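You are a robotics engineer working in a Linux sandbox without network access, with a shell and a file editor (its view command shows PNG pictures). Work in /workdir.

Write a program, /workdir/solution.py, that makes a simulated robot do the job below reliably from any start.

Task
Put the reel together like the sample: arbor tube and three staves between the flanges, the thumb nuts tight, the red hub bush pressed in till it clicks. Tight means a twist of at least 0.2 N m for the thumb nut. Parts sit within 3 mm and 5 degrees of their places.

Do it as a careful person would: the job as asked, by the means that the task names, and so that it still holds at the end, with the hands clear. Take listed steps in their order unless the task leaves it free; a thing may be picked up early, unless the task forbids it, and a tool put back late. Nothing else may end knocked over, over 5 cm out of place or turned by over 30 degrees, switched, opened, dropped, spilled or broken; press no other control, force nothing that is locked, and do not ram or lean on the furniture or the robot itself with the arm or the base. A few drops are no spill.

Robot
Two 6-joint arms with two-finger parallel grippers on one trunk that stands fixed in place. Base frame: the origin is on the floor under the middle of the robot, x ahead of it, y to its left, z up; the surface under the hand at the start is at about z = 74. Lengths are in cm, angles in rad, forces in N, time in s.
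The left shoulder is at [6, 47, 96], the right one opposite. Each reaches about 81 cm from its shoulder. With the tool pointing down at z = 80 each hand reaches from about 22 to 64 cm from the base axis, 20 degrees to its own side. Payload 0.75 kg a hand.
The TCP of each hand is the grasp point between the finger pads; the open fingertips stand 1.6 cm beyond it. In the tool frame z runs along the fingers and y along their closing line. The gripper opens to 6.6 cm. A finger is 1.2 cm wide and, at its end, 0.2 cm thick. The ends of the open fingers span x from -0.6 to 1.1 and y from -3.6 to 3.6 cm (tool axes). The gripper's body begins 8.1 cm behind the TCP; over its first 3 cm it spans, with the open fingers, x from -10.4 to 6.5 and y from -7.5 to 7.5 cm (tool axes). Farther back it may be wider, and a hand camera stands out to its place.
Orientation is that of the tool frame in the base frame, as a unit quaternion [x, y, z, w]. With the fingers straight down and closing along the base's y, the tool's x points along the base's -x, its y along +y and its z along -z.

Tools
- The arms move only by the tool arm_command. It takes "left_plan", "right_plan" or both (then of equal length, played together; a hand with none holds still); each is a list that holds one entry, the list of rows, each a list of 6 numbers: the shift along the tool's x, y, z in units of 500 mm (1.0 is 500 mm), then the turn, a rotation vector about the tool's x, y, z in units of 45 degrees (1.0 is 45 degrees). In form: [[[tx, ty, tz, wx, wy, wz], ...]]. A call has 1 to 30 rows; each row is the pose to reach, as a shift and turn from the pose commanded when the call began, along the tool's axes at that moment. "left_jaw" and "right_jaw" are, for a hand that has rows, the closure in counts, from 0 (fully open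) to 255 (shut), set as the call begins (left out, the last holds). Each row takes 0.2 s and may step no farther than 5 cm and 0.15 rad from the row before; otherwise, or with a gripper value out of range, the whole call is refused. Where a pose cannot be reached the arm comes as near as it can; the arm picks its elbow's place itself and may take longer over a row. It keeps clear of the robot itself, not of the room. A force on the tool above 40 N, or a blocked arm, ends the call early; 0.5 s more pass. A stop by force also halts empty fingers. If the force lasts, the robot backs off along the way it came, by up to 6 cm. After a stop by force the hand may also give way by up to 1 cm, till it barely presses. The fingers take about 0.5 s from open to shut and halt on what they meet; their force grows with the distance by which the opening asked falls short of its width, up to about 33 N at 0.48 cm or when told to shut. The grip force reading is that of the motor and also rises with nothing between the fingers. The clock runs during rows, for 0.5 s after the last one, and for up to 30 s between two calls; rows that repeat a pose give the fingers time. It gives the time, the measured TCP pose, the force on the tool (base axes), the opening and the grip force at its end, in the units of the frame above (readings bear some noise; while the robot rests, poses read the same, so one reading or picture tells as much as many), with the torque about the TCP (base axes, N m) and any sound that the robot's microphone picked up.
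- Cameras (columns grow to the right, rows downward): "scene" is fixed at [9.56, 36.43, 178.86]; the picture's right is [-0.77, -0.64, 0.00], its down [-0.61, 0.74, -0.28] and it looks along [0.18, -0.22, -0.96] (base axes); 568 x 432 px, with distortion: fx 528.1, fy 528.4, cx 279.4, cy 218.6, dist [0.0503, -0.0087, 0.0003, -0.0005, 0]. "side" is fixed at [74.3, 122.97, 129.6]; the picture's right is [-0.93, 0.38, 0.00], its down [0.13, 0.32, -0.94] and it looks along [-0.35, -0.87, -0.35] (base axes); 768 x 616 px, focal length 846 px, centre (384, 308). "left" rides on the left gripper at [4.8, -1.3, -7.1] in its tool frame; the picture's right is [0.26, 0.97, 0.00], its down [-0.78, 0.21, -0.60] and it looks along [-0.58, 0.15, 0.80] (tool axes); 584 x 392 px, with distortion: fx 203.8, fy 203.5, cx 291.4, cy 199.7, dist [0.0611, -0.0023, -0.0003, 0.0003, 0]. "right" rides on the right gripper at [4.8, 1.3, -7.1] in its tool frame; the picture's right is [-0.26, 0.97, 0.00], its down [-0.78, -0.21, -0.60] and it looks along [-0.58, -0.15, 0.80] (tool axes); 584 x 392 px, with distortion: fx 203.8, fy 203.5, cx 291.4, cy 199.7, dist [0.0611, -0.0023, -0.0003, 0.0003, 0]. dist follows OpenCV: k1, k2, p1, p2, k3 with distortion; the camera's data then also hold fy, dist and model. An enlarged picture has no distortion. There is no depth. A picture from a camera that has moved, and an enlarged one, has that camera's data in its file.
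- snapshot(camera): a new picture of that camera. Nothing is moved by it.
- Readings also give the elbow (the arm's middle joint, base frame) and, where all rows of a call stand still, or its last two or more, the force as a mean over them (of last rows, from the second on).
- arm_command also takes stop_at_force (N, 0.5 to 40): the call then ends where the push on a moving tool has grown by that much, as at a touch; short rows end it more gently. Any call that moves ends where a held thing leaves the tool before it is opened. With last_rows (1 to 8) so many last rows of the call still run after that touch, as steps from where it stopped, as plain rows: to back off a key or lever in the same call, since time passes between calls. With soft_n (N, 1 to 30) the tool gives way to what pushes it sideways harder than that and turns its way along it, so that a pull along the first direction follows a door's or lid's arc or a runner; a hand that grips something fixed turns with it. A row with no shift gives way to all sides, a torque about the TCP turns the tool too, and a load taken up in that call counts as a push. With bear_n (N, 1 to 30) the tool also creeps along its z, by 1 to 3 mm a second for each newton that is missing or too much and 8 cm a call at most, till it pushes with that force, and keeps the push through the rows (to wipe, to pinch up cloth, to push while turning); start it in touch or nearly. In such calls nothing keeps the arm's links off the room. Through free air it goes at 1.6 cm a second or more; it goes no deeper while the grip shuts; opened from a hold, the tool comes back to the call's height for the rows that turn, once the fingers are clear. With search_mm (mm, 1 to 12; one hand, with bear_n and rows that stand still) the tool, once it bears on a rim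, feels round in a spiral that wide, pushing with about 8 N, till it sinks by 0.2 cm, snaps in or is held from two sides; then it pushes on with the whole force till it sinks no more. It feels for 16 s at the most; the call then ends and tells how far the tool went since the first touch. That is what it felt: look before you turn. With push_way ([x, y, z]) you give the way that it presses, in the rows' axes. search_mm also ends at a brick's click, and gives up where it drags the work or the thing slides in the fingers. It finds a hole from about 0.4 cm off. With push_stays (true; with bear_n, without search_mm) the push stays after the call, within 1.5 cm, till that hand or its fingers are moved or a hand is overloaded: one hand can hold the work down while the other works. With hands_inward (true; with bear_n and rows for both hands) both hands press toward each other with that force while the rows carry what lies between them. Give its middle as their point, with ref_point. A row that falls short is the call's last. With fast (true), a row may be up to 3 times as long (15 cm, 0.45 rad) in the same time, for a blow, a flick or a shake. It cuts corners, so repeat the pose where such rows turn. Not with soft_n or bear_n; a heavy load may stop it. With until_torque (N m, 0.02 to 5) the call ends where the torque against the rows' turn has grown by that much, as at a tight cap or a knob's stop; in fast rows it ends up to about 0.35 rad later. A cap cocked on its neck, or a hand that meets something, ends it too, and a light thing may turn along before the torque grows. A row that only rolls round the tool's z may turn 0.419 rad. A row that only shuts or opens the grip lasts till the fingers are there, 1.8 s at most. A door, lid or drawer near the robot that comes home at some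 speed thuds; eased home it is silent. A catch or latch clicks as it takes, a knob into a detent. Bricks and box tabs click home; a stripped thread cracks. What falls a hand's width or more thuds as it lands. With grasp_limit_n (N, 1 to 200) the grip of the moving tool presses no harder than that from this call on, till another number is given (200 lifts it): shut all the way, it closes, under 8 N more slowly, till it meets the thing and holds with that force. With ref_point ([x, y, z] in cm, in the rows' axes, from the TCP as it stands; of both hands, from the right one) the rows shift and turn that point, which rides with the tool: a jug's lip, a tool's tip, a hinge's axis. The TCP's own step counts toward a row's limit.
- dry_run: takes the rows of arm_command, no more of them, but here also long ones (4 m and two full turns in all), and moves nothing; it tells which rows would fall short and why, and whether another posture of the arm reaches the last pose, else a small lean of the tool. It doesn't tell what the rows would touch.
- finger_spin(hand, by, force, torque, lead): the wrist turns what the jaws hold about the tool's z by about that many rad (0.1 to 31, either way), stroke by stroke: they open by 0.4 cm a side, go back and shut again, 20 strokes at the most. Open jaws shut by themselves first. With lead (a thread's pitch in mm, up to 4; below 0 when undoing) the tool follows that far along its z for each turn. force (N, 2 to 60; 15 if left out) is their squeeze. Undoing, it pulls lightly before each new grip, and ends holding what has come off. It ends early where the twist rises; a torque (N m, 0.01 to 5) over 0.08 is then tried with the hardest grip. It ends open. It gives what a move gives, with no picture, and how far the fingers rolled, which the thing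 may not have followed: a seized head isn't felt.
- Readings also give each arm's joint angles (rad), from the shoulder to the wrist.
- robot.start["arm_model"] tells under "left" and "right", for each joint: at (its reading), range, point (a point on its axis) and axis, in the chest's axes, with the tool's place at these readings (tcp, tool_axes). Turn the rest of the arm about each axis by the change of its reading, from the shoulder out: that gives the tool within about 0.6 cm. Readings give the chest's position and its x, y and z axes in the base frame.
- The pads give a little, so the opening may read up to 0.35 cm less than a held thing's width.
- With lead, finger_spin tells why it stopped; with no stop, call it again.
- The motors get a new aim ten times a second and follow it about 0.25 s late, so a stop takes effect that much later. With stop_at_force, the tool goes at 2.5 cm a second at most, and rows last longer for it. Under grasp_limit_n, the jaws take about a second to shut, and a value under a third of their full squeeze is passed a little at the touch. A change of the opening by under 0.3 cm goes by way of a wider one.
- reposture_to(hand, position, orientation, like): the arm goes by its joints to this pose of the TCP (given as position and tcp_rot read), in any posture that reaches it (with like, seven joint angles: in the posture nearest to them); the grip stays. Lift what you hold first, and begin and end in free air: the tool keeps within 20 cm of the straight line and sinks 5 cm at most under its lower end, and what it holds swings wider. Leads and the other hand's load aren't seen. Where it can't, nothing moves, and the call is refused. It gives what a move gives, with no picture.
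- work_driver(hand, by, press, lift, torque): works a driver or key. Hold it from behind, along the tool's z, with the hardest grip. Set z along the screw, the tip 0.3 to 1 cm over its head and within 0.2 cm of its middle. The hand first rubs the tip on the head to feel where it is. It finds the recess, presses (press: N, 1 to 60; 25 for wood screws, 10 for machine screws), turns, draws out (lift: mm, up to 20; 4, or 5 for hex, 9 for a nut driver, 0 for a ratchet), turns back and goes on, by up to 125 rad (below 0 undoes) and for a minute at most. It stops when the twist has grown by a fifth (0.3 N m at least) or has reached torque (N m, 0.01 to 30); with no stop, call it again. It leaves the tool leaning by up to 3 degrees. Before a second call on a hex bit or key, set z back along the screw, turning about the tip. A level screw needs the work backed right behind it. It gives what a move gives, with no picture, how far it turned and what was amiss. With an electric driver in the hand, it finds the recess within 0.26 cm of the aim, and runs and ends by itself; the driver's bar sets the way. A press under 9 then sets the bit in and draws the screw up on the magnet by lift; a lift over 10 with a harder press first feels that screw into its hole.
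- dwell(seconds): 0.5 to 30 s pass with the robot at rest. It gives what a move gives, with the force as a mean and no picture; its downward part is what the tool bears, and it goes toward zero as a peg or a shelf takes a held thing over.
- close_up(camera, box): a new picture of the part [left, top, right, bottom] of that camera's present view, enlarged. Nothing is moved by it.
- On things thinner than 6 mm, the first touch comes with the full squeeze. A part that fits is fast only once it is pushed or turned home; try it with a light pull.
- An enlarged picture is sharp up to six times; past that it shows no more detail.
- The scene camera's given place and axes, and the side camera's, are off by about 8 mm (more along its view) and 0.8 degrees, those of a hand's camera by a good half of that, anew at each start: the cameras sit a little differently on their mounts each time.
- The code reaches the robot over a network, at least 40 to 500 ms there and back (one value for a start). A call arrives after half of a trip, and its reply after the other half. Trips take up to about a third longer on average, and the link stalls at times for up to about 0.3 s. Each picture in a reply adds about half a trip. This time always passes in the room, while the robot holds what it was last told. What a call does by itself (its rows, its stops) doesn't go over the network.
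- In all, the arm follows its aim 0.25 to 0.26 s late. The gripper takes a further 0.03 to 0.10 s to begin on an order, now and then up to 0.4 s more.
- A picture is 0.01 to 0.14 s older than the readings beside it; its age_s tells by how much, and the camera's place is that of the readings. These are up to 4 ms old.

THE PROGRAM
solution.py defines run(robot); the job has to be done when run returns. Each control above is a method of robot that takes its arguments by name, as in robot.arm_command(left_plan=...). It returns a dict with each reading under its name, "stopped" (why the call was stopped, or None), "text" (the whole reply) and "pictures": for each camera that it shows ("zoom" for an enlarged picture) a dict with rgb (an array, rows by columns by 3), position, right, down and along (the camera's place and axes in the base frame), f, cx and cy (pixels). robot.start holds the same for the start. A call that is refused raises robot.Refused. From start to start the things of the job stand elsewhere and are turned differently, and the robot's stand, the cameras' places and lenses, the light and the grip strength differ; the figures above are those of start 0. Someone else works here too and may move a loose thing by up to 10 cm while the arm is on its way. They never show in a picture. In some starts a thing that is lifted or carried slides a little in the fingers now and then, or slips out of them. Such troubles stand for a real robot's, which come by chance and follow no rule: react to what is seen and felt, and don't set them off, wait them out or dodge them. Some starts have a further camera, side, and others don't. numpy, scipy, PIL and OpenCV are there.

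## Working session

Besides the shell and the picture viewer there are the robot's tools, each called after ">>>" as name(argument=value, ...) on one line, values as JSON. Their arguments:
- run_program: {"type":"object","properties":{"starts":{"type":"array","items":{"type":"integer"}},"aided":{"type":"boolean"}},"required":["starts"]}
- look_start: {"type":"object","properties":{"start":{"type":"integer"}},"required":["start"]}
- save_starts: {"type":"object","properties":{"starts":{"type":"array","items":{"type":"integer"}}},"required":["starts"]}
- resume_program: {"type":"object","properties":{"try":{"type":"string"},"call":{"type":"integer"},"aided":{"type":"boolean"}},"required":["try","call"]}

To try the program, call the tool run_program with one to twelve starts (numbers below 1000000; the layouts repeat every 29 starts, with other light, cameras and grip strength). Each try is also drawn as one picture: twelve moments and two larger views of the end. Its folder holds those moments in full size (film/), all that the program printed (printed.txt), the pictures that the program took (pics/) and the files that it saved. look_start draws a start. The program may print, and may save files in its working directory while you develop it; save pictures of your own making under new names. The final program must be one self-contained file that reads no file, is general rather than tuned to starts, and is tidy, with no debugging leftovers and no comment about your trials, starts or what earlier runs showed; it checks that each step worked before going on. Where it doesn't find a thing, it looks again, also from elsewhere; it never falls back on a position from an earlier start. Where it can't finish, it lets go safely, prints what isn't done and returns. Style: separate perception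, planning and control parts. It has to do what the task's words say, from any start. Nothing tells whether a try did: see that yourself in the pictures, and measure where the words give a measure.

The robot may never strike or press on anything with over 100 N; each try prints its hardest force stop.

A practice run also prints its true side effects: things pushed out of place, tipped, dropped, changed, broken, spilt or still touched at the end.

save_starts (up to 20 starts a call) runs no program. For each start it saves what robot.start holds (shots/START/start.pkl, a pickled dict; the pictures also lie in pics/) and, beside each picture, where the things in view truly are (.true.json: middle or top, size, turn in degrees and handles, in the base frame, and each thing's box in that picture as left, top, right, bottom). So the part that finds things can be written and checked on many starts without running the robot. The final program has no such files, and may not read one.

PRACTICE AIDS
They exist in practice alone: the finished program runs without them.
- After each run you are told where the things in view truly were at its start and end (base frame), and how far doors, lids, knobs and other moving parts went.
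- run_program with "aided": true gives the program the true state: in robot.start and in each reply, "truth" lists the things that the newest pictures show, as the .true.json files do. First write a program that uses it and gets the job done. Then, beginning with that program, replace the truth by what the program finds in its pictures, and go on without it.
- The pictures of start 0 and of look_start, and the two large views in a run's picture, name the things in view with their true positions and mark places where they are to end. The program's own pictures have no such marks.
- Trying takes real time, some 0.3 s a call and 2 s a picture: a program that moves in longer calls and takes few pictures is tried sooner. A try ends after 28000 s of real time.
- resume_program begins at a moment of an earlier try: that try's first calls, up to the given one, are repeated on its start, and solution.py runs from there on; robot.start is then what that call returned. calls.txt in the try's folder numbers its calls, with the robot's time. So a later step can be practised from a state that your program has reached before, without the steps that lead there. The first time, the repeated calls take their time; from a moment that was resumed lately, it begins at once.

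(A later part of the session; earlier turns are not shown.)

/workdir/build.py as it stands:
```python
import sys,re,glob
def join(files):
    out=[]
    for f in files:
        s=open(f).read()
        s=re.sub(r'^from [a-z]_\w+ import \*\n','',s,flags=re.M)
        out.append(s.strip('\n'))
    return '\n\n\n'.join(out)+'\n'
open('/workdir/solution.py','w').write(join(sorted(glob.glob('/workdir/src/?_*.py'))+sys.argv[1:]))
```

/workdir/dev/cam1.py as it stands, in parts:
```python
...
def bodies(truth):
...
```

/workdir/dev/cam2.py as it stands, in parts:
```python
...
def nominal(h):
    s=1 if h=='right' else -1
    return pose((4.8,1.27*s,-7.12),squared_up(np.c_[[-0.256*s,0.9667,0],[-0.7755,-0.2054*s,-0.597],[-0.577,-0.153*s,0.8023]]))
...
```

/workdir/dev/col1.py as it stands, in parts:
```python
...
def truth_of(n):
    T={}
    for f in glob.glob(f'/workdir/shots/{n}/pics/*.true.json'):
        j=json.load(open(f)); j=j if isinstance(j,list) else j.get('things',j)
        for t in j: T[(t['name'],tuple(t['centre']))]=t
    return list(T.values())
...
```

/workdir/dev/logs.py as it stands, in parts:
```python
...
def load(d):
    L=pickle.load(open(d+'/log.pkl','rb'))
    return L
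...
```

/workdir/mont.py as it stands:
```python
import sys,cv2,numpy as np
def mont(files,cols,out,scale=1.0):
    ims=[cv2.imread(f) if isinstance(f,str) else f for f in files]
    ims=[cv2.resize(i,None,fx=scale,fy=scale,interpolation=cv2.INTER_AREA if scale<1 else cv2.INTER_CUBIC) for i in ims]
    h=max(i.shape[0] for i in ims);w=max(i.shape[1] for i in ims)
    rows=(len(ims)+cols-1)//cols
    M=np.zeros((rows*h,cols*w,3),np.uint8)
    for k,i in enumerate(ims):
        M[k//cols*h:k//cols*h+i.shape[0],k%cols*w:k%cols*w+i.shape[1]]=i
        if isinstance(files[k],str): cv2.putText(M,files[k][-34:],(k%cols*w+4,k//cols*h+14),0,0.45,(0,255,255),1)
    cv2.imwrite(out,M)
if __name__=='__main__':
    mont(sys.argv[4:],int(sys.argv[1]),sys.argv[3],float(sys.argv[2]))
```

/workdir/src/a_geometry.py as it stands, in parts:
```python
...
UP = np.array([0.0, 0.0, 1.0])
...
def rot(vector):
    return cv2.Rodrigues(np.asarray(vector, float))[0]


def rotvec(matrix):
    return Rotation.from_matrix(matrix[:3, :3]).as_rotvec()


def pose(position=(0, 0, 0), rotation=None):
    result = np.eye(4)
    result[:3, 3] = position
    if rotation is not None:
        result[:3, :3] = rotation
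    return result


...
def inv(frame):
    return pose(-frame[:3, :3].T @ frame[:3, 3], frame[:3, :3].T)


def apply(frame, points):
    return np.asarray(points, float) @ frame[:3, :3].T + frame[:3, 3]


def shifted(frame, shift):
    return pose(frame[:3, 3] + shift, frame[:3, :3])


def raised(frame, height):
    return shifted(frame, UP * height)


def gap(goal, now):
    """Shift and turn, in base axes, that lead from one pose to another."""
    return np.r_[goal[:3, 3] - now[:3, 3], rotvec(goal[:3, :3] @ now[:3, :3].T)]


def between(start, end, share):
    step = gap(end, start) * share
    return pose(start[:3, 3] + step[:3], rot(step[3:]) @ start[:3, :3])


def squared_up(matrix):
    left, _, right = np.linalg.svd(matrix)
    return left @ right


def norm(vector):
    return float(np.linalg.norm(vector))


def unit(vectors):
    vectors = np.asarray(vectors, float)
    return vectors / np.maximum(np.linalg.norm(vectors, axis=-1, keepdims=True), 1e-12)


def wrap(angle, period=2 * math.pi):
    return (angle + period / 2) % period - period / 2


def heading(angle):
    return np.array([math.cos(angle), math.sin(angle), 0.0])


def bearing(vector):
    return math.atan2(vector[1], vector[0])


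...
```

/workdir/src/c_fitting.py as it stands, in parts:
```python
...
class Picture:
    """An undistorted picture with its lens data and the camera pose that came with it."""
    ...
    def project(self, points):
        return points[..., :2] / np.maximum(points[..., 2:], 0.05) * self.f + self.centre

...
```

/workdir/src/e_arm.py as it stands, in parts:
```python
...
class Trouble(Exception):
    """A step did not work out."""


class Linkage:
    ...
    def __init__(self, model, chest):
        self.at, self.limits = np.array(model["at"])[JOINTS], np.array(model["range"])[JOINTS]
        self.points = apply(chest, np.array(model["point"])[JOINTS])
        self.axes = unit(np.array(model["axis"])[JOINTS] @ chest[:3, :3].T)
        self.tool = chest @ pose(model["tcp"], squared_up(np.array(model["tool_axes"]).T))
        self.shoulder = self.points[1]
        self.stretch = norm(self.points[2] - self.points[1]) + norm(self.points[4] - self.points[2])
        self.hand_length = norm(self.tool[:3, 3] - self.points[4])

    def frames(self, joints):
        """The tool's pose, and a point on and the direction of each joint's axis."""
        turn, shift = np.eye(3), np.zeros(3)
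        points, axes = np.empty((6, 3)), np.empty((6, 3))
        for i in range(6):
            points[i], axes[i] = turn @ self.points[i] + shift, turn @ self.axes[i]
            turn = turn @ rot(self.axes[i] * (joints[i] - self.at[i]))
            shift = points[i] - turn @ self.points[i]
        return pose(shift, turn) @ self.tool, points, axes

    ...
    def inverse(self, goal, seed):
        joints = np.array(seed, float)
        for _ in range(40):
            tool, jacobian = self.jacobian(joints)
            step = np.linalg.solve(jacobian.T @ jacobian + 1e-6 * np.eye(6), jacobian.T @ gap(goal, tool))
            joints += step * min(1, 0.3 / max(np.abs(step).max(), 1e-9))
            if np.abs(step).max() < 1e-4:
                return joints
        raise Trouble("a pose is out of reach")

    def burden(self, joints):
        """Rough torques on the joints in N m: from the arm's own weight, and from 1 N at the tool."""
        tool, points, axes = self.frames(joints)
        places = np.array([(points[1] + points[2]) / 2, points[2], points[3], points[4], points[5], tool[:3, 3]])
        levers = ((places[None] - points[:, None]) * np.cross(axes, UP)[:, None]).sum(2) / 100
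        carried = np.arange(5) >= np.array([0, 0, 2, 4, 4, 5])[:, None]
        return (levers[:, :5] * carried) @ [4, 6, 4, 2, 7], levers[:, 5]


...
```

View /workdir/view/a.png

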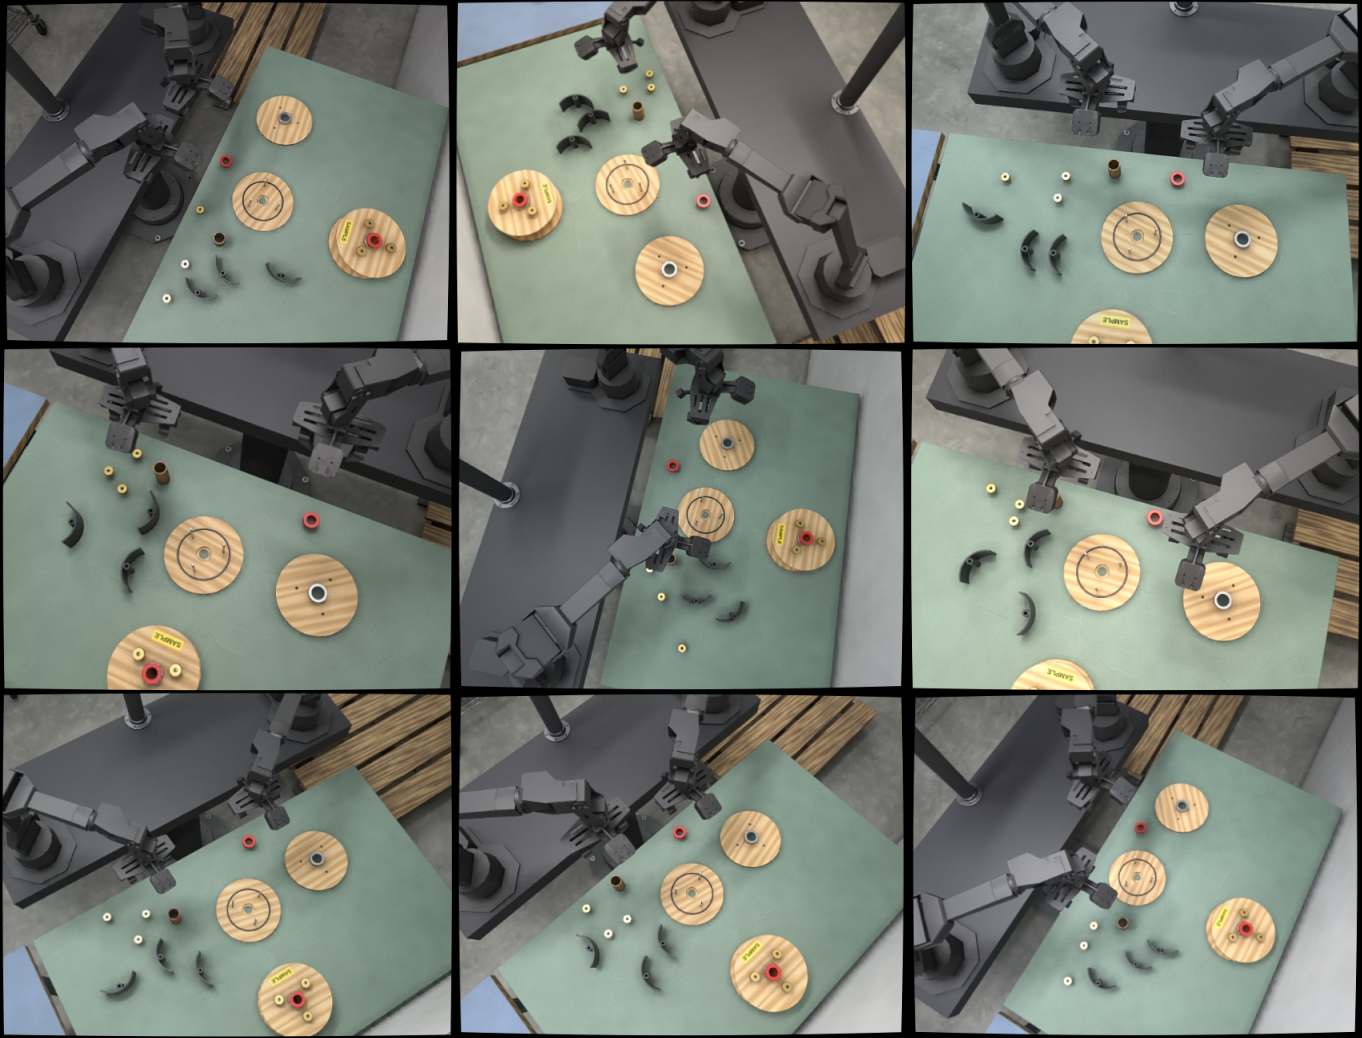

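```bash
cd /workdir && git init -q 2>/dev/null; mv src/e_arm.py dev/old_arm.py; cat > src/d_hand.py <<'EOF'
from c_fitting import *
# ======================================================================
# Model of the arms and hands
# ======================================================================

JOINTS = [0, 1, 3, 4, 5, 6]
FULL_OPENING = 6.6
REACH_MARGIN = 1.3
POINTING_DOWN = np.diag([-1.0, 1.0, -1.0])
PINCH = np.array([0.3, 0.0, 1.3])

# One finger in the tool frame, with y counted from its pad.
FINGER_OUTLINE = np.array([(1.23, 1.1, -0.5), (0.81, 0.156, 1.62), (0.825, 0, 1.575), (-0.16, 0, 1.55), (-2.19, 0.57, -4)])
FINGER_WEDGE = np.array([(0.82, 0, 1.58), (0.82, 0.16, 1.58), (-0.17, 0, 1.58), (-0.17, 0.16, 1.58),
                         (2, 0.6, -4.5), (2, 2.85, -4.5), (-2.4, 0.6, -4.5), (-2.4, 2.85, -4.5)])
FINGER_ROOT = np.array([(x, y, z) for y in (0.55, 2.95) for x, z in
                        ((1.6, -3), (2.35, -3.9), (2.75, -4.4), (2.85, -5), (2.5, -6.4), (-2.4, -4.5), (-3.4, -7.3), (-3, -9.5))])
HAND_BODY = np.array([(x, y, -8.1) for x in np.linspace(-10.4, 6.5, 8) for y in np.linspace(-7.5, 7.5, 7)]
                     + [(x, y, z) for x, z in ((4, -6.3), (6, -7), (-14, -11)) for y in (-2.5, 0, 2.5)])


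class Trouble(Exception):
    """A step did not work out."""


def both_fingers(points, opening):
    return [(points + [0, opening / 2, 0]) * [1, side, 1] for side in (1, -1)]


def hand_points(opening):
    """Points on the outside of the hand, in the tool frame."""
    tip, base = FINGER_WEDGE[:4], FINGER_WEDGE[4:]
    corners = np.concatenate([tip + (base - tip) * share for share in np.linspace(0, 1, 9)])
    finger = np.r_[corners, (corners[1::4] + corners[3::4]) / 2, FINGER_ROOT]
    return np.concatenate(both_fingers(finger, opening) + [HAND_BODY])


def tool_pose(point, azimuth, lean=0.0, held_at=PINCH):
    """The tool over a point, with its camera facing the azimuth and its fingers leaning that way."""
    turn = rot(UP * azimuth) @ rot((0, -lean, 0)) @ POINTING_DOWN
    return pose(point - turn @ held_at, turn)


class FingerEdges:
    """The outline of both fingers as their own camera sees it."""

    material = "black"

    def __init__(self, opening):
        self.outlines = both_fingers(FINGER_OUTLINE, opening)

    def edges(self, eye, spacing):
        rows = []
        for outline in self.outlines:
            for start, end in zip(outline, outline[1:]):
                away = unit(np.cross(end - start, start - eye))
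                away *= np.sign(away @ (start - outline.mean(0)))
                count = int(norm(np.cross(end - start, unit(start - eye))) / spacing)
                rows += [np.r_[start + (end - start) * (k + 0.5) / count, unit(end - start), away, 1, 1, 0]
                         for k in range(count)]
        return np.array(rows)

    def hides(self, eye, points):
        return np.zeros(len(points), bool)


class Linkage:
    """Kinematics of one arm: the model that the robot gives, with offsets of its joints and its base."""

    def __init__(self, model, chest):
        self.at, self.limits = np.array(model["at"])[JOINTS], np.array(model["range"])[JOINTS]
        self.points = apply(chest, np.array(model["point"])[JOINTS])
        self.axes = unit(np.array(model["axis"])[JOINTS] @ chest[:3, :3].T)
        self.tool = chest @ pose(model["tcp"], squared_up(np.array(model["tool_axes"]).T))
        self.offsets, self.base = np.zeros(6), np.zeros(3)
        self.shoulder = self.points[1]
        self.stretch = norm(self.points[2] - self.points[1]) + norm(self.points[4] - self.points[2])
        self.hand_length = norm(self.tool[:3, 3] - self.points[4])

    def frames(self, joints):
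        """The tool's pose, and a point on and the direction of each joint's axis."""
        turn, shift = np.eye(3), self.base
        points, axes = np.empty((6, 3)), np.empty((6, 3))
        for i, angle in enumerate(joints + self.offsets - self.at):
            points[i], axes[i] = turn @ self.points[i] + shift, turn @ self.axes[i]
            turn = turn @ rot(self.axes[i] * angle)
            shift = points[i] - turn @ self.points[i]
        return pose(shift, turn) @ self.tool, points, axes

    def forward(self, joints):
        return self.frames(joints)[0]

    def jacobian(self, joints, point=(0, 0, 0)):
        tool, points, axes = self.frames(joints)
        return tool, np.r_[np.cross(axes, apply(tool, point) - points).T, axes.T]

    def to_wrist(self, tool):
        return tool[:3, 3] - self.hand_length * tool[:3, 2] - self.shoulder - self.base

    def slack(self, tool):
        """How much farther the wrist could well be from the shoulder."""
        return self.stretch - REACH_MARGIN - norm(self.to_wrist(tool))

    def drawn_in(self, tool):
        """The pose, moved level toward the shoulder as far as is needed to reach it."""
        wrist = self.to_wrist(tool)
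        allowed = math.sqrt((self.stretch - REACH_MARGIN + 0.4) ** 2 - wrist[2] ** 2)
        return shifted(tool, -heading(bearing(wrist)) * max(norm(wrist[:2]) - allowed, 0))

    def inverse(self, goal, seed=None):
        if seed is None:
            waist = bearing(self.to_wrist(goal))
            seed = (waist, 0.3, 1.5, 0, 1.3, wrap(waist - bearing(np.cross(goal[:3, 1], UP))))
        joints = np.array(seed, float)
        for _ in range(40):
            tool, jacobian = self.jacobian(joints)
            step = np.linalg.solve(jacobian.T @ jacobian + 1e-6 * np.eye(6), jacobian.T @ gap(goal, tool))
            joints += step * min(1, 0.3 / max(np.abs(step).max(), 1e-9))
            if np.abs(step).max() < 1e-3:
                if self.allows(joints, 0.03):
                    return joints
                break
        raise Trouble("a pose is out of reach")

    def allows(self, joints, margin):
        return bool(np.all((joints > self.limits[:, 0] + margin) & (joints < self.limits[:, 1] - margin)))

    def reaches(self, tool):
        """Tells whether a pose can be taken with room to spare."""
        if self.slack(tool) < 0:
            return False
        try:
            joints = self.inverse(tool)
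        except Trouble:
            return False
        folded = norm(self.to_wrist(tool)) < 36 and abs(joints[5]) > 1.9
        return self.allows(joints, 0.2) and joints[4] > 0.35 and not folded

    def burden(self, joints):
        """Rough torques on the joints in N m: from the arm's own weight, and from 1 N at the tool."""
        tool, points, axes = self.frames(joints)
        places = np.array([(points[1] + points[2]) / 2, points[2], points[3], points[4], points[5], tool[:3, 3]])
        levers = ((places[None] - points[:, None]) * np.cross(axes, UP)[:, None]).sum(2) / 100
        carried = np.arange(5) >= np.array([0, 0, 2, 4, 4, 5])[:, None]
        return (levers[:, :5] * carried) @ [4, 6, 4, 2, 7], levers[:, 5]
EOF
cat > src/h_arm.py <<'EOF'
from d_hand import *
# ======================================================================
# Control: one arm
# ======================================================================

TABLE = 74.0
TRAVEL_HEIGHT = TABLE + 21


class Arm:
    """Moves one arm in spite of sag and friction.

    A joint only moves once its command leads it by half the width of its friction band, so the
    commands run that much ahead and return to the middle of the band when a move is over.
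    """

    BAND = np.array([6.0, 14.0, 7.0, 3.0, 4.0, 5.0]) / 1000
    SAG = np.array([0, 2.8, 3.3, 0, 0, 0]) / 1000
    GIVE = np.array([0, 5.0, 6.0, 12.0, 20.0, 0]) / 1000

    def __init__(self, robot, side):
        start = robot.start
        self.robot, self.side = robot, side
        chest = pose(start["chest position"], squared_up(np.array(start["chest axes"]).T))
        self.nominal, self.linkage = (Linkage(start["arm_model"][side], chest) for _ in range(2))
        self.load = 0.0
        self.take(start)
        self.command = self.nominal.forward(self.joints - self.lag(self.joints))

    def reading(self, name):
        return self.reply[f"{self.side}_{name}"]

    @property
    def tool(self):
        return self.linkage.forward(self.joints)

    @property
    def opening(self):
        return self.reading("grip_width")

    def take(self, reply):
        self.reply = reply
        self.joints = np.array(self.reading("joint angles"))[JOINTS]
        self.refine(pose(self.reading("position"), Rotation.from_quat(self.reading("tcp_rot")).as_matrix()))

    def refine(self, read):
        """Corrects the coarse joint readings so that they account for a read pose."""
        now, jacobian = self.nominal.jacobian(self.joints)
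        scale = np.array([1, 1, 1, 20, 20, 20.0]) / 0.012
        weighted = jacobian * scale[:, None]
        self.read = read
        self.joints = self.joints + np.linalg.solve(weighted.T @ weighted + np.eye(6) / 0.003 ** 2,
                                                    weighted.T @ (gap(read, now) * scale))

    def lag(self, joints, sense=0.0):
        """Reading less command for joints that move in the given sense (-1 to 1)."""
        own, carried = self.nominal.burden(joints)
        return own * self.SAG + carried * self.load * self.GIVE - sense * self.BAND

    def send(self, commands, opening=None, **options):
        """Plays tool poses as rows; tells whether they all ran."""
        if opening is not None:
            options[f"{self.side}_jaw"] = int(np.clip(round(255 * (1 - opening / FULL_OPENING)), 0, 255))
        for first in range(0, len(commands), 30):
            batch = commands[first:first + 30]
            steps = [inv(self.command) @ command for command in batch]
            rows = [np.r_[step[:3, 3] / 50, rotvec(step) * 4 / math.pi].tolist() for step in steps]
            self.take(self.robot.arm_command(**{f"{self.side}_plan": [rows]}, **options))
            self.command = batch[-1]
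            if self.reply["stopped"]:
                self.command = self.read
                return False
        return True

    def follow(self, path, **options):
        """Moves through joint readings, one a row."""
        previous, sense, commands = self.joints, np.zeros(6), []
        for joints in path:
            sense = np.clip(sense + (joints - previous) / 0.001, -1, 1)
            commands.append(joints - self.lag(joints, sense))
            previous = joints
        commands += [commands[-1], previous - self.lag(previous)]
        poses = [self.command]
        for command in map(self.nominal.forward, commands):
            step = gap(command, poses[-1])
            count = int(max(norm(step[:3]) / 4.8, norm(step[3:]) / 0.145)) + 1
            poses += [between(poses[-1], command, (k + 1) / count) for k in range(count)]
        return self.send(poses[1:], **options)

    def straight(self, seed, goal, step):
        """Joint readings along a straight line, eased at both ends."""
        start, path = self.linkage.forward(seed), [seed]
        for share in eased(gap(goal, start), step):
            path.append(self.linkage.inverse(self.linkage.drawn_in(between(start, goal, share)), path[-1]))
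        return path[1:]

    def glide(self, goal, step=2.0, **options):
        return self.follow(self.straight(self.joints, goal, step), **options)

    def travel(self, goal, height=TRAVEL_HEIGHT, **options):
        """Goes up, swings across and comes down on a pose."""
        def over(tool):
            return self.linkage.drawn_in(raised(tool, max(height - tool[2, 3], 0)))

        path = self.straight(self.joints, over(self.tool), 2.5)
        first, last = path[-1], self.linkage.inverse(over(goal))
        low = min(over(self.tool)[2, 3], over(goal)[2, 3])
        stages = [self.linkage.forward(first + (last - first) * share) for share in np.linspace(0, 1, 9)]
        extent = sum(np.abs(gap(after, before)) for before, after in zip(stages, stages[1:]))
        for share in eased(extent, 2.8):
            joints = first + (last - first) * share
            tool = self.linkage.forward(joints)
            path.append(self.linkage.inverse(self.linkage.drawn_in(raised(tool, max(low - tool[2, 3], 0))), joints))
        if not self.follow(path + self.straight(path[-1], goal, 2.0), **options):
            raise Trouble(f"the {self.side} arm was stopped: {self.reply['stopped']}")

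    def set_opening(self, opening, **options):
        self.send([self.command] * 3, opening, **options)

    def park(self):
        """Folds the arm in over the robot's own stand, out of the scene camera's way."""
        inward = -math.copysign(1.35, self.linkage.shoulder[1])
        goal = tool_pose(self.linkage.shoulder + 25 * heading(inward) + 2 * UP, inward)
        if norm(gap(goal, self.tool)) > 2:
            self.travel(goal)


def eased(extent, step):
    """Shares of a move, one for each row, that start and end gently."""
    count = int(max(norm(extent[:3]) / step, norm(extent[3:]) / 0.09)) + 1
    shares = np.arange(1, count + 1) / count
    return shares ** 2 * (3 - 2 * shares)
EOF
cat > dev/exp5.py <<'EOF'
import pickle
def run(robot):
    arms=[Arm(robot,s) for s in('right','left')]
    for a in arms: a.park()
    print([ (a.read[:3,3].round(1),a.reply['stopped']) for a in arms])
    H,W=robot.start['pictures']['scene']['rgb'].shape[:2]
    P=[robot.close_up(camera='scene',box=[0,0,W,H])['pictures']['zoom']]
    for i in range(3):
        for j in range(3):
            P.append(robot.close_up(camera='scene',box=[W*.29*i,H*.29*j,W*(.29*i+.42)-.01,H*(.29*j+.42)-.01])['pictures']['zoom'])
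    for p in P: p['rgb']=cv2.imencode('.png',p['rgb'])[1]
    pickle.dump(P,open('scene.pkl','wb'))
EOF
python build.py dev/exp5.py; python - <<'EOF'
import pickle
st=pickle.load(open('/workdir/shots/3/start.pkl','rb')); print(st['arm_model']['right']['range'])
EOF
```

```text
[[-3.05433, 3.05433], [-1.81514, 1.22173], [0.0, 0.0], [0.03491, 3.10669], [-3.05433, 3.05433], [-1.8326, 2.19911], [-3.05433, 3.05433]]
```

>>> run_program(starts=[10,11,18,6,15,23])

```text
start 10: the program ran to its end; ended at 11 s after 12 calls; force stops 0; side effects: none; picture: runs/010_start10/film.png
truly, at the start (base frame, cm): lower reel flange middle [53.3, -4.1, 78.6], turned -159.0 degrees; arbor tube middle [40.0, -25.5, 77.6], turned -87.0 degrees; upper reel flange middle [51.8, 27.0, 75.3], turned -48.0 degrees; barrel stave middle [49.7, -22.9, 77.0], turned -108.0 degrees; barrel stave middle [65.6, -28.3, 77.0], turned -137.0 degrees; barrel stave middle [57.9, -42.0, 77.0], turned -120.0 degrees; hub bush middle [31.5, 14.4, 75.2], turned -103.0 degrees; thumb nut middle [42.7, -33.6, 75.2], turned -97.0 degrees; thumb nut middle [34.5, -26.3, 75.2], turned -100.0 degrees; thumb nut middle [41.9, -40.1, 75.2], turned -55.0 degrees
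truly, at the end (base frame, cm): lower reel flange middle [53.3, -4.1, 78.6], turned -159.0 degrees; arbor tube middle [40.0, -25.5, 77.6], turned -87.0 degrees; upper reel flange middle [51.8, 27.0, 75.3], turned -48.0 degrees; barrel stave middle [49.7, -22.9, 77.0], turned -108.0 degrees; barrel stave middle [65.6, -28.3, 77.0], turned -137.0 degrees; barrel stave middle [57.9, -42.0, 77.0], turned -120.0 degrees; hub bush middle [31.5, 14.4, 75.2], turned -103.0 degrees; thumb nut middle [42.7, -33.6, 75.2], turned -97.0 degrees; thumb nut middle [34.5, -26.3, 75.2], turned -100.0 degrees; thumb nut middle [41.9, -40.1, 75.2], turned -55.0 degrees
[(array([ 11.6, -22.2,  99.3]), None), (array([11.5, 22.3, 99.4]), None)]

start 11: the program ran to its end; ended at 14 s after 12 calls; force stops 0; side effects: none; picture: runs/010_start11/film.png
truly, at the start (base frame, cm): lower reel flange middle [38.4, -5.1, 78.6], turned -96.0 degrees; arbor tube middle [27.3, -22.3, 77.6], turned -100.0 degrees; upper reel flange middle [37.4, 26.3, 75.3], turned -101.0 degrees; barrel stave middle [40.9, -20.9, 77.0], turned -103.0 degrees; barrel stave middle [54.4, -18.5, 77.0], turned 23.0 degrees; barrel stave middle [48.4, -34.2, 77.0], turned 45.0 degrees; hub bush middle [24.0, 10.9, 75.2], turned -95.0 degrees; thumb nut middle [23.7, -27.6, 75.2], turned -113.0 degrees; thumb nut middle [27.3, -35.2, 75.2], turned -91.0 degrees; thumb nut middle [33.4, -31.4, 75.2], turned -104.0 degrees
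truly, at the end (base frame, cm): lower reel flange middle [38.4, -5.1, 78.6], turned -96.0 degrees; arbor tube middle [27.3, -22.3, 77.6], turned -100.0 degrees; upper reel flange middle [37.4, 26.3, 75.3], turned -101.0 degrees; barrel stave middle [40.9, -20.9, 77.0], turned -103.0 degrees; barrel stave middle [54.4, -18.5, 77.0], turned 23.0 degrees; barrel stave middle [48.4, -34.2, 77.0], turned 45.0 degrees; hub bush middle [24.0, 10.9, 75.2], turned -95.0 degrees; thumb nut middle [23.7, -27.6, 75.2], turned -113.0 degrees; thumb nut middle [27.3, -35.2, 75.2], turned -91.0 degrees; thumb nut middle [33.4, -31.4, 75.2], turned -104.0 degrees
[(array([ 11.5, -22.3,  99.4]), None), (array([11.7, 22.2, 99.4]), None)]

start 18: the program ran to its end; ended at 12 s after 12 calls; force stops 0; side effects: none; picture: runs/010_start18/film.png
truly, at the start (base frame, cm): lower reel flange middle [48.2, -2.7, 78.6], turned -88.0 degrees; arbor tube middle [33.5, -20.2, 77.6], turned 59.0 degrees; upper reel flange middle [46.9, 29.2, 75.3], turned -54.0 degrees; barrel stave middle [63.6, -17.6, 77.0], turned 106.0 degrees; barrel stave middle [46.9, -21.3, 77.0], turned -101.0 degrees; barrel stave middle [55.4, -34.5, 77.0], turned -115.0 degrees; hub bush middle [30.6, 6.8, 75.2], turned -89.0 degrees; thumb nut middle [37.2, -28.9, 75.2], turned -84.0 degrees; thumb nut middle [41.9, -28.9, 75.2], turned -78.0 degrees; thumb nut middle [35.1, -37.8, 75.2], turned -145.0 degrees
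truly, at the end (base frame, cm): lower reel flange middle [48.2, -2.7, 78.6], turned -88.0 degrees; arbor tube middle [33.5, -20.2, 77.6], turned 59.0 degrees; upper reel flange middle [46.9, 29.2, 75.3], turned -54.0 degrees; barrel stave middle [63.6, -17.6, 77.0], turned 106.0 degrees; barrel stave middle [46.9, -21.3, 77.0], turned -101.0 degrees; barrel stave middle [55.4, -34.5, 77.0], turned -115.0 degrees; hub bush middle [30.6, 6.8, 75.2], turned -89.0 degrees; thumb nut middle [37.2, -28.9, 75.2], turned -84.0 degrees; thumb nut middle [41.9, -28.9, 75.2], turned -78.0 degrees; thumb nut middle [35.1, -37.8, 75.2], turned -145.0 degrees
[(array([ 11.6, -22.2,  99.5]), None), (array([11.6, 22.3, 99.4]), None)]

start 6: the program ran to its end; ended at 17 s after 12 calls; force stops 0; side effects: none; picture: runs/010_start6/film.png
truly, at the start (base frame, cm): lower reel flange middle [51.2, -1.5, 78.6], turned -77.0 degrees; arbor tube middle [40.1, -22.9, 77.6], turned -80.0 degrees; upper reel flange middle [48.1, 28.0, 75.3], turned -42.0 degrees; barrel stave middle [62.9, -19.5, 77.0], turned -100.0 degrees; barrel stave middle [54.8, -25.6, 77.0], turned -86.0 degrees; barrel stave middle [57.9, -33.2, 77.0], turned -105.0 degrees; hub bush middle [31.2, 12.2, 75.2], turned -104.0 degrees; thumb nut middle [33.1, -30.5, 75.2], turned -75.0 degrees; thumb nut middle [42.0, -33.0, 75.2], turned -93.0 degrees; thumb nut middle [31.9, -35.7, 75.2], turned -124.0 degrees
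truly, at the end (base frame, cm): lower reel flange middle [51.2, -1.5, 78.6], turned -77.0 degrees; arbor tube middle [40.1, -22.9, 77.6], turned -80.0 degrees; upper reel flange middle [48.1, 28.0, 75.3], turned -42.0 degrees; barrel stave middle [62.9, -19.5, 77.0], turned -100.0 degrees; barrel stave middle [54.8, -25.6, 77.0], turned -86.0 degrees; barrel stave middle [57.9, -33.2, 77.0], turned -105.0 degrees; hub bush middle [31.2, 12.2, 75.2], turned -104.0 degrees; thumb nut middle [33.1, -30.5, 75.2], turned -75.0 degrees; thumb nut middle [42.0, -33.0, 75.2], turned -93.0 degrees; thumb nut middle [31.9, -35.7, 75.2], turned -124.0 degrees
[(array([ 11.6, -22.3,  99.3]), None), (array([11.6, 22.3, 99.3]), None)]

start 15: the program ran to its end; ended at 14 s after 12 calls; force stops 0; side effects: none; picture: runs/010_start15/film.png
truly, at the start (base frame, cm): lower reel flange middle [44.7, 8.8, 78.6], turned -92.0 degrees; arbor tube middle [36.0, -9.2, 77.6], turned 65.0 degrees; upper reel flange middle [47.5, 36.3, 75.3], turned -59.0 degrees; barrel stave middle [50.3, -7.7, 77.0], turned -91.0 degrees; barrel stave middle [46.6, -20.2, 77.0], turned -80.0 degrees; barrel stave middle [59.1, -22.4, 77.0], turned -45.0 degrees; hub bush middle [29.8, 23.7, 75.2], turned -92.0 degrees; thumb nut middle [29.7, -13.5, 75.2], turned -80.0 degrees; thumb nut middle [35.5, -21.6, 75.2], turned -91.0 degrees; thumb nut middle [45.3, -35.9, 75.2], turned -52.0 degrees
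truly, at the end (base frame, cm): lower reel flange middle [44.7, 8.8, 78.6], turned -92.0 degrees; arbor tube middle [36.0, -9.2, 77.6], turned 65.0 degrees; upper reel flange middle [47.5, 36.3, 75.3], turned -59.0 degrees; barrel stave middle [50.3, -7.7, 77.0], turned -91.0 degrees; barrel stave middle [46.6, -20.2, 77.0], turned -80.0 degrees; barrel stave middle [59.1, -22.4, 77.0], turned -45.0 degrees; hub bush middle [29.8, 23.7, 75.2], turned -92.0 degrees; thumb nut middle [29.7, -13.5, 75.2], turned -80.0 degrees; thumb nut middle [35.5, -21.6, 75.2], turned -91.0 degrees; thumb nut middle [45.3, -35.9, 75.2], turned -52.0 degrees
[(array([ 11.6, -22.4,  99.5]), None), (array([11.5, 22.4, 99.5]), None)]

start 23: the program ran to its end; ended at 10 s after 12 calls; force stops 0; side effects: none; picture: runs/010_start23/film.png
truly, at the start (base frame, cm): lower reel flange middle [48.5, -8.8, 78.6], turned -81.0 degrees; arbor tube middle [30.4, -12.3, 77.6], turned 87.0 degrees; upper reel flange middle [47.5, 17.6, 75.3], turned -60.0 degrees; barrel stave middle [48.3, -25.7, 77.0], turned -72.0 degrees; barrel stave middle [61.8, -24.1, 77.0], turned -93.0 degrees; barrel stave middle [37.4, -41.8, 77.0], turned -103.0 degrees; hub bush middle [28.3, 1.4, 75.2], turned -62.0 degrees; thumb nut middle [36.6, -30.9, 75.2], turned -60.0 degrees; thumb nut middle [25.8, -27.0, 75.2], turned -107.0 degrees; thumb nut middle [25.4, -36.6, 75.2], turned -76.0 degrees
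truly, at the end (base frame, cm): lower reel flange middle [48.5, -8.8, 78.6], turned -81.0 degrees; arbor tube middle [30.4, -12.3, 77.6], turned 87.0 degrees; upper reel flange middle [47.5, 17.6, 75.3], turned -60.0 degrees; barrel stave middle [48.3, -25.7, 77.0], turned -72.0 degrees; barrel stave middle [61.8, -24.1, 77.0], turned -93.0 degrees; barrel stave middle [37.4, -41.8, 77.0], turned -103.0 degrees; hub bush middle [28.3, 1.4, 75.2], turned -62.0 degrees; thumb nut middle [36.6, -30.9, 75.2], turned -60.0 degrees; thumb nut middle [25.8, -27.0, 75.2], turned -107.0 degrees; thumb nut middle [25.4, -36.6, 75.2], turned -76.0 degrees
[(array([ 11.6, -22.3,  99.4]), None), (array([11.6, 22.3, 99.4]), None)]
```

```bash
cd /workdir && cat > dev/col2.py <<'EOF'
from viz import *; from c_fitting import *; from cam1 import bodies; from col1 import truth_of; import pickle,glob
def scene(n):
    P=pickle.load(open(f'/workdir/runs/010_start{n}/scene.pkl','rb'))
    for p in P: p['rgb']=cv2.imdecode(p['rgb'],1)
    return P
if __name__=='__main__':
  ims=[]
  for n in (10,11,18,6,15,23):
    P=[Picture(p) for p in scene(n)]; B=sorted(bodies(truth_of(n)),key=lambda b:b[0].name)
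    for sh,u in B:
        c=apply(u.value,sh.middle); p=min(P[1:],key=lambda p:abs((p.project(apply(inv(p.given),c))/p.size-.5)).max())
        q=p.project(apply(inv(p.given),c)); r=int((sh.radius+2.5)*p.f/norm(c-p.given[:3,3]))
        ims.append(cv2.resize(cv2.getRectSubPix(p.rgb,(2*r,2*r),tuple(q)),(130,130),interpolation=cv2.INTER_CUBIC)[...,::-1])
  mont(ims,10,'view/a.png')
EOF
python dev/col2.py
```

```text
(no output)
```

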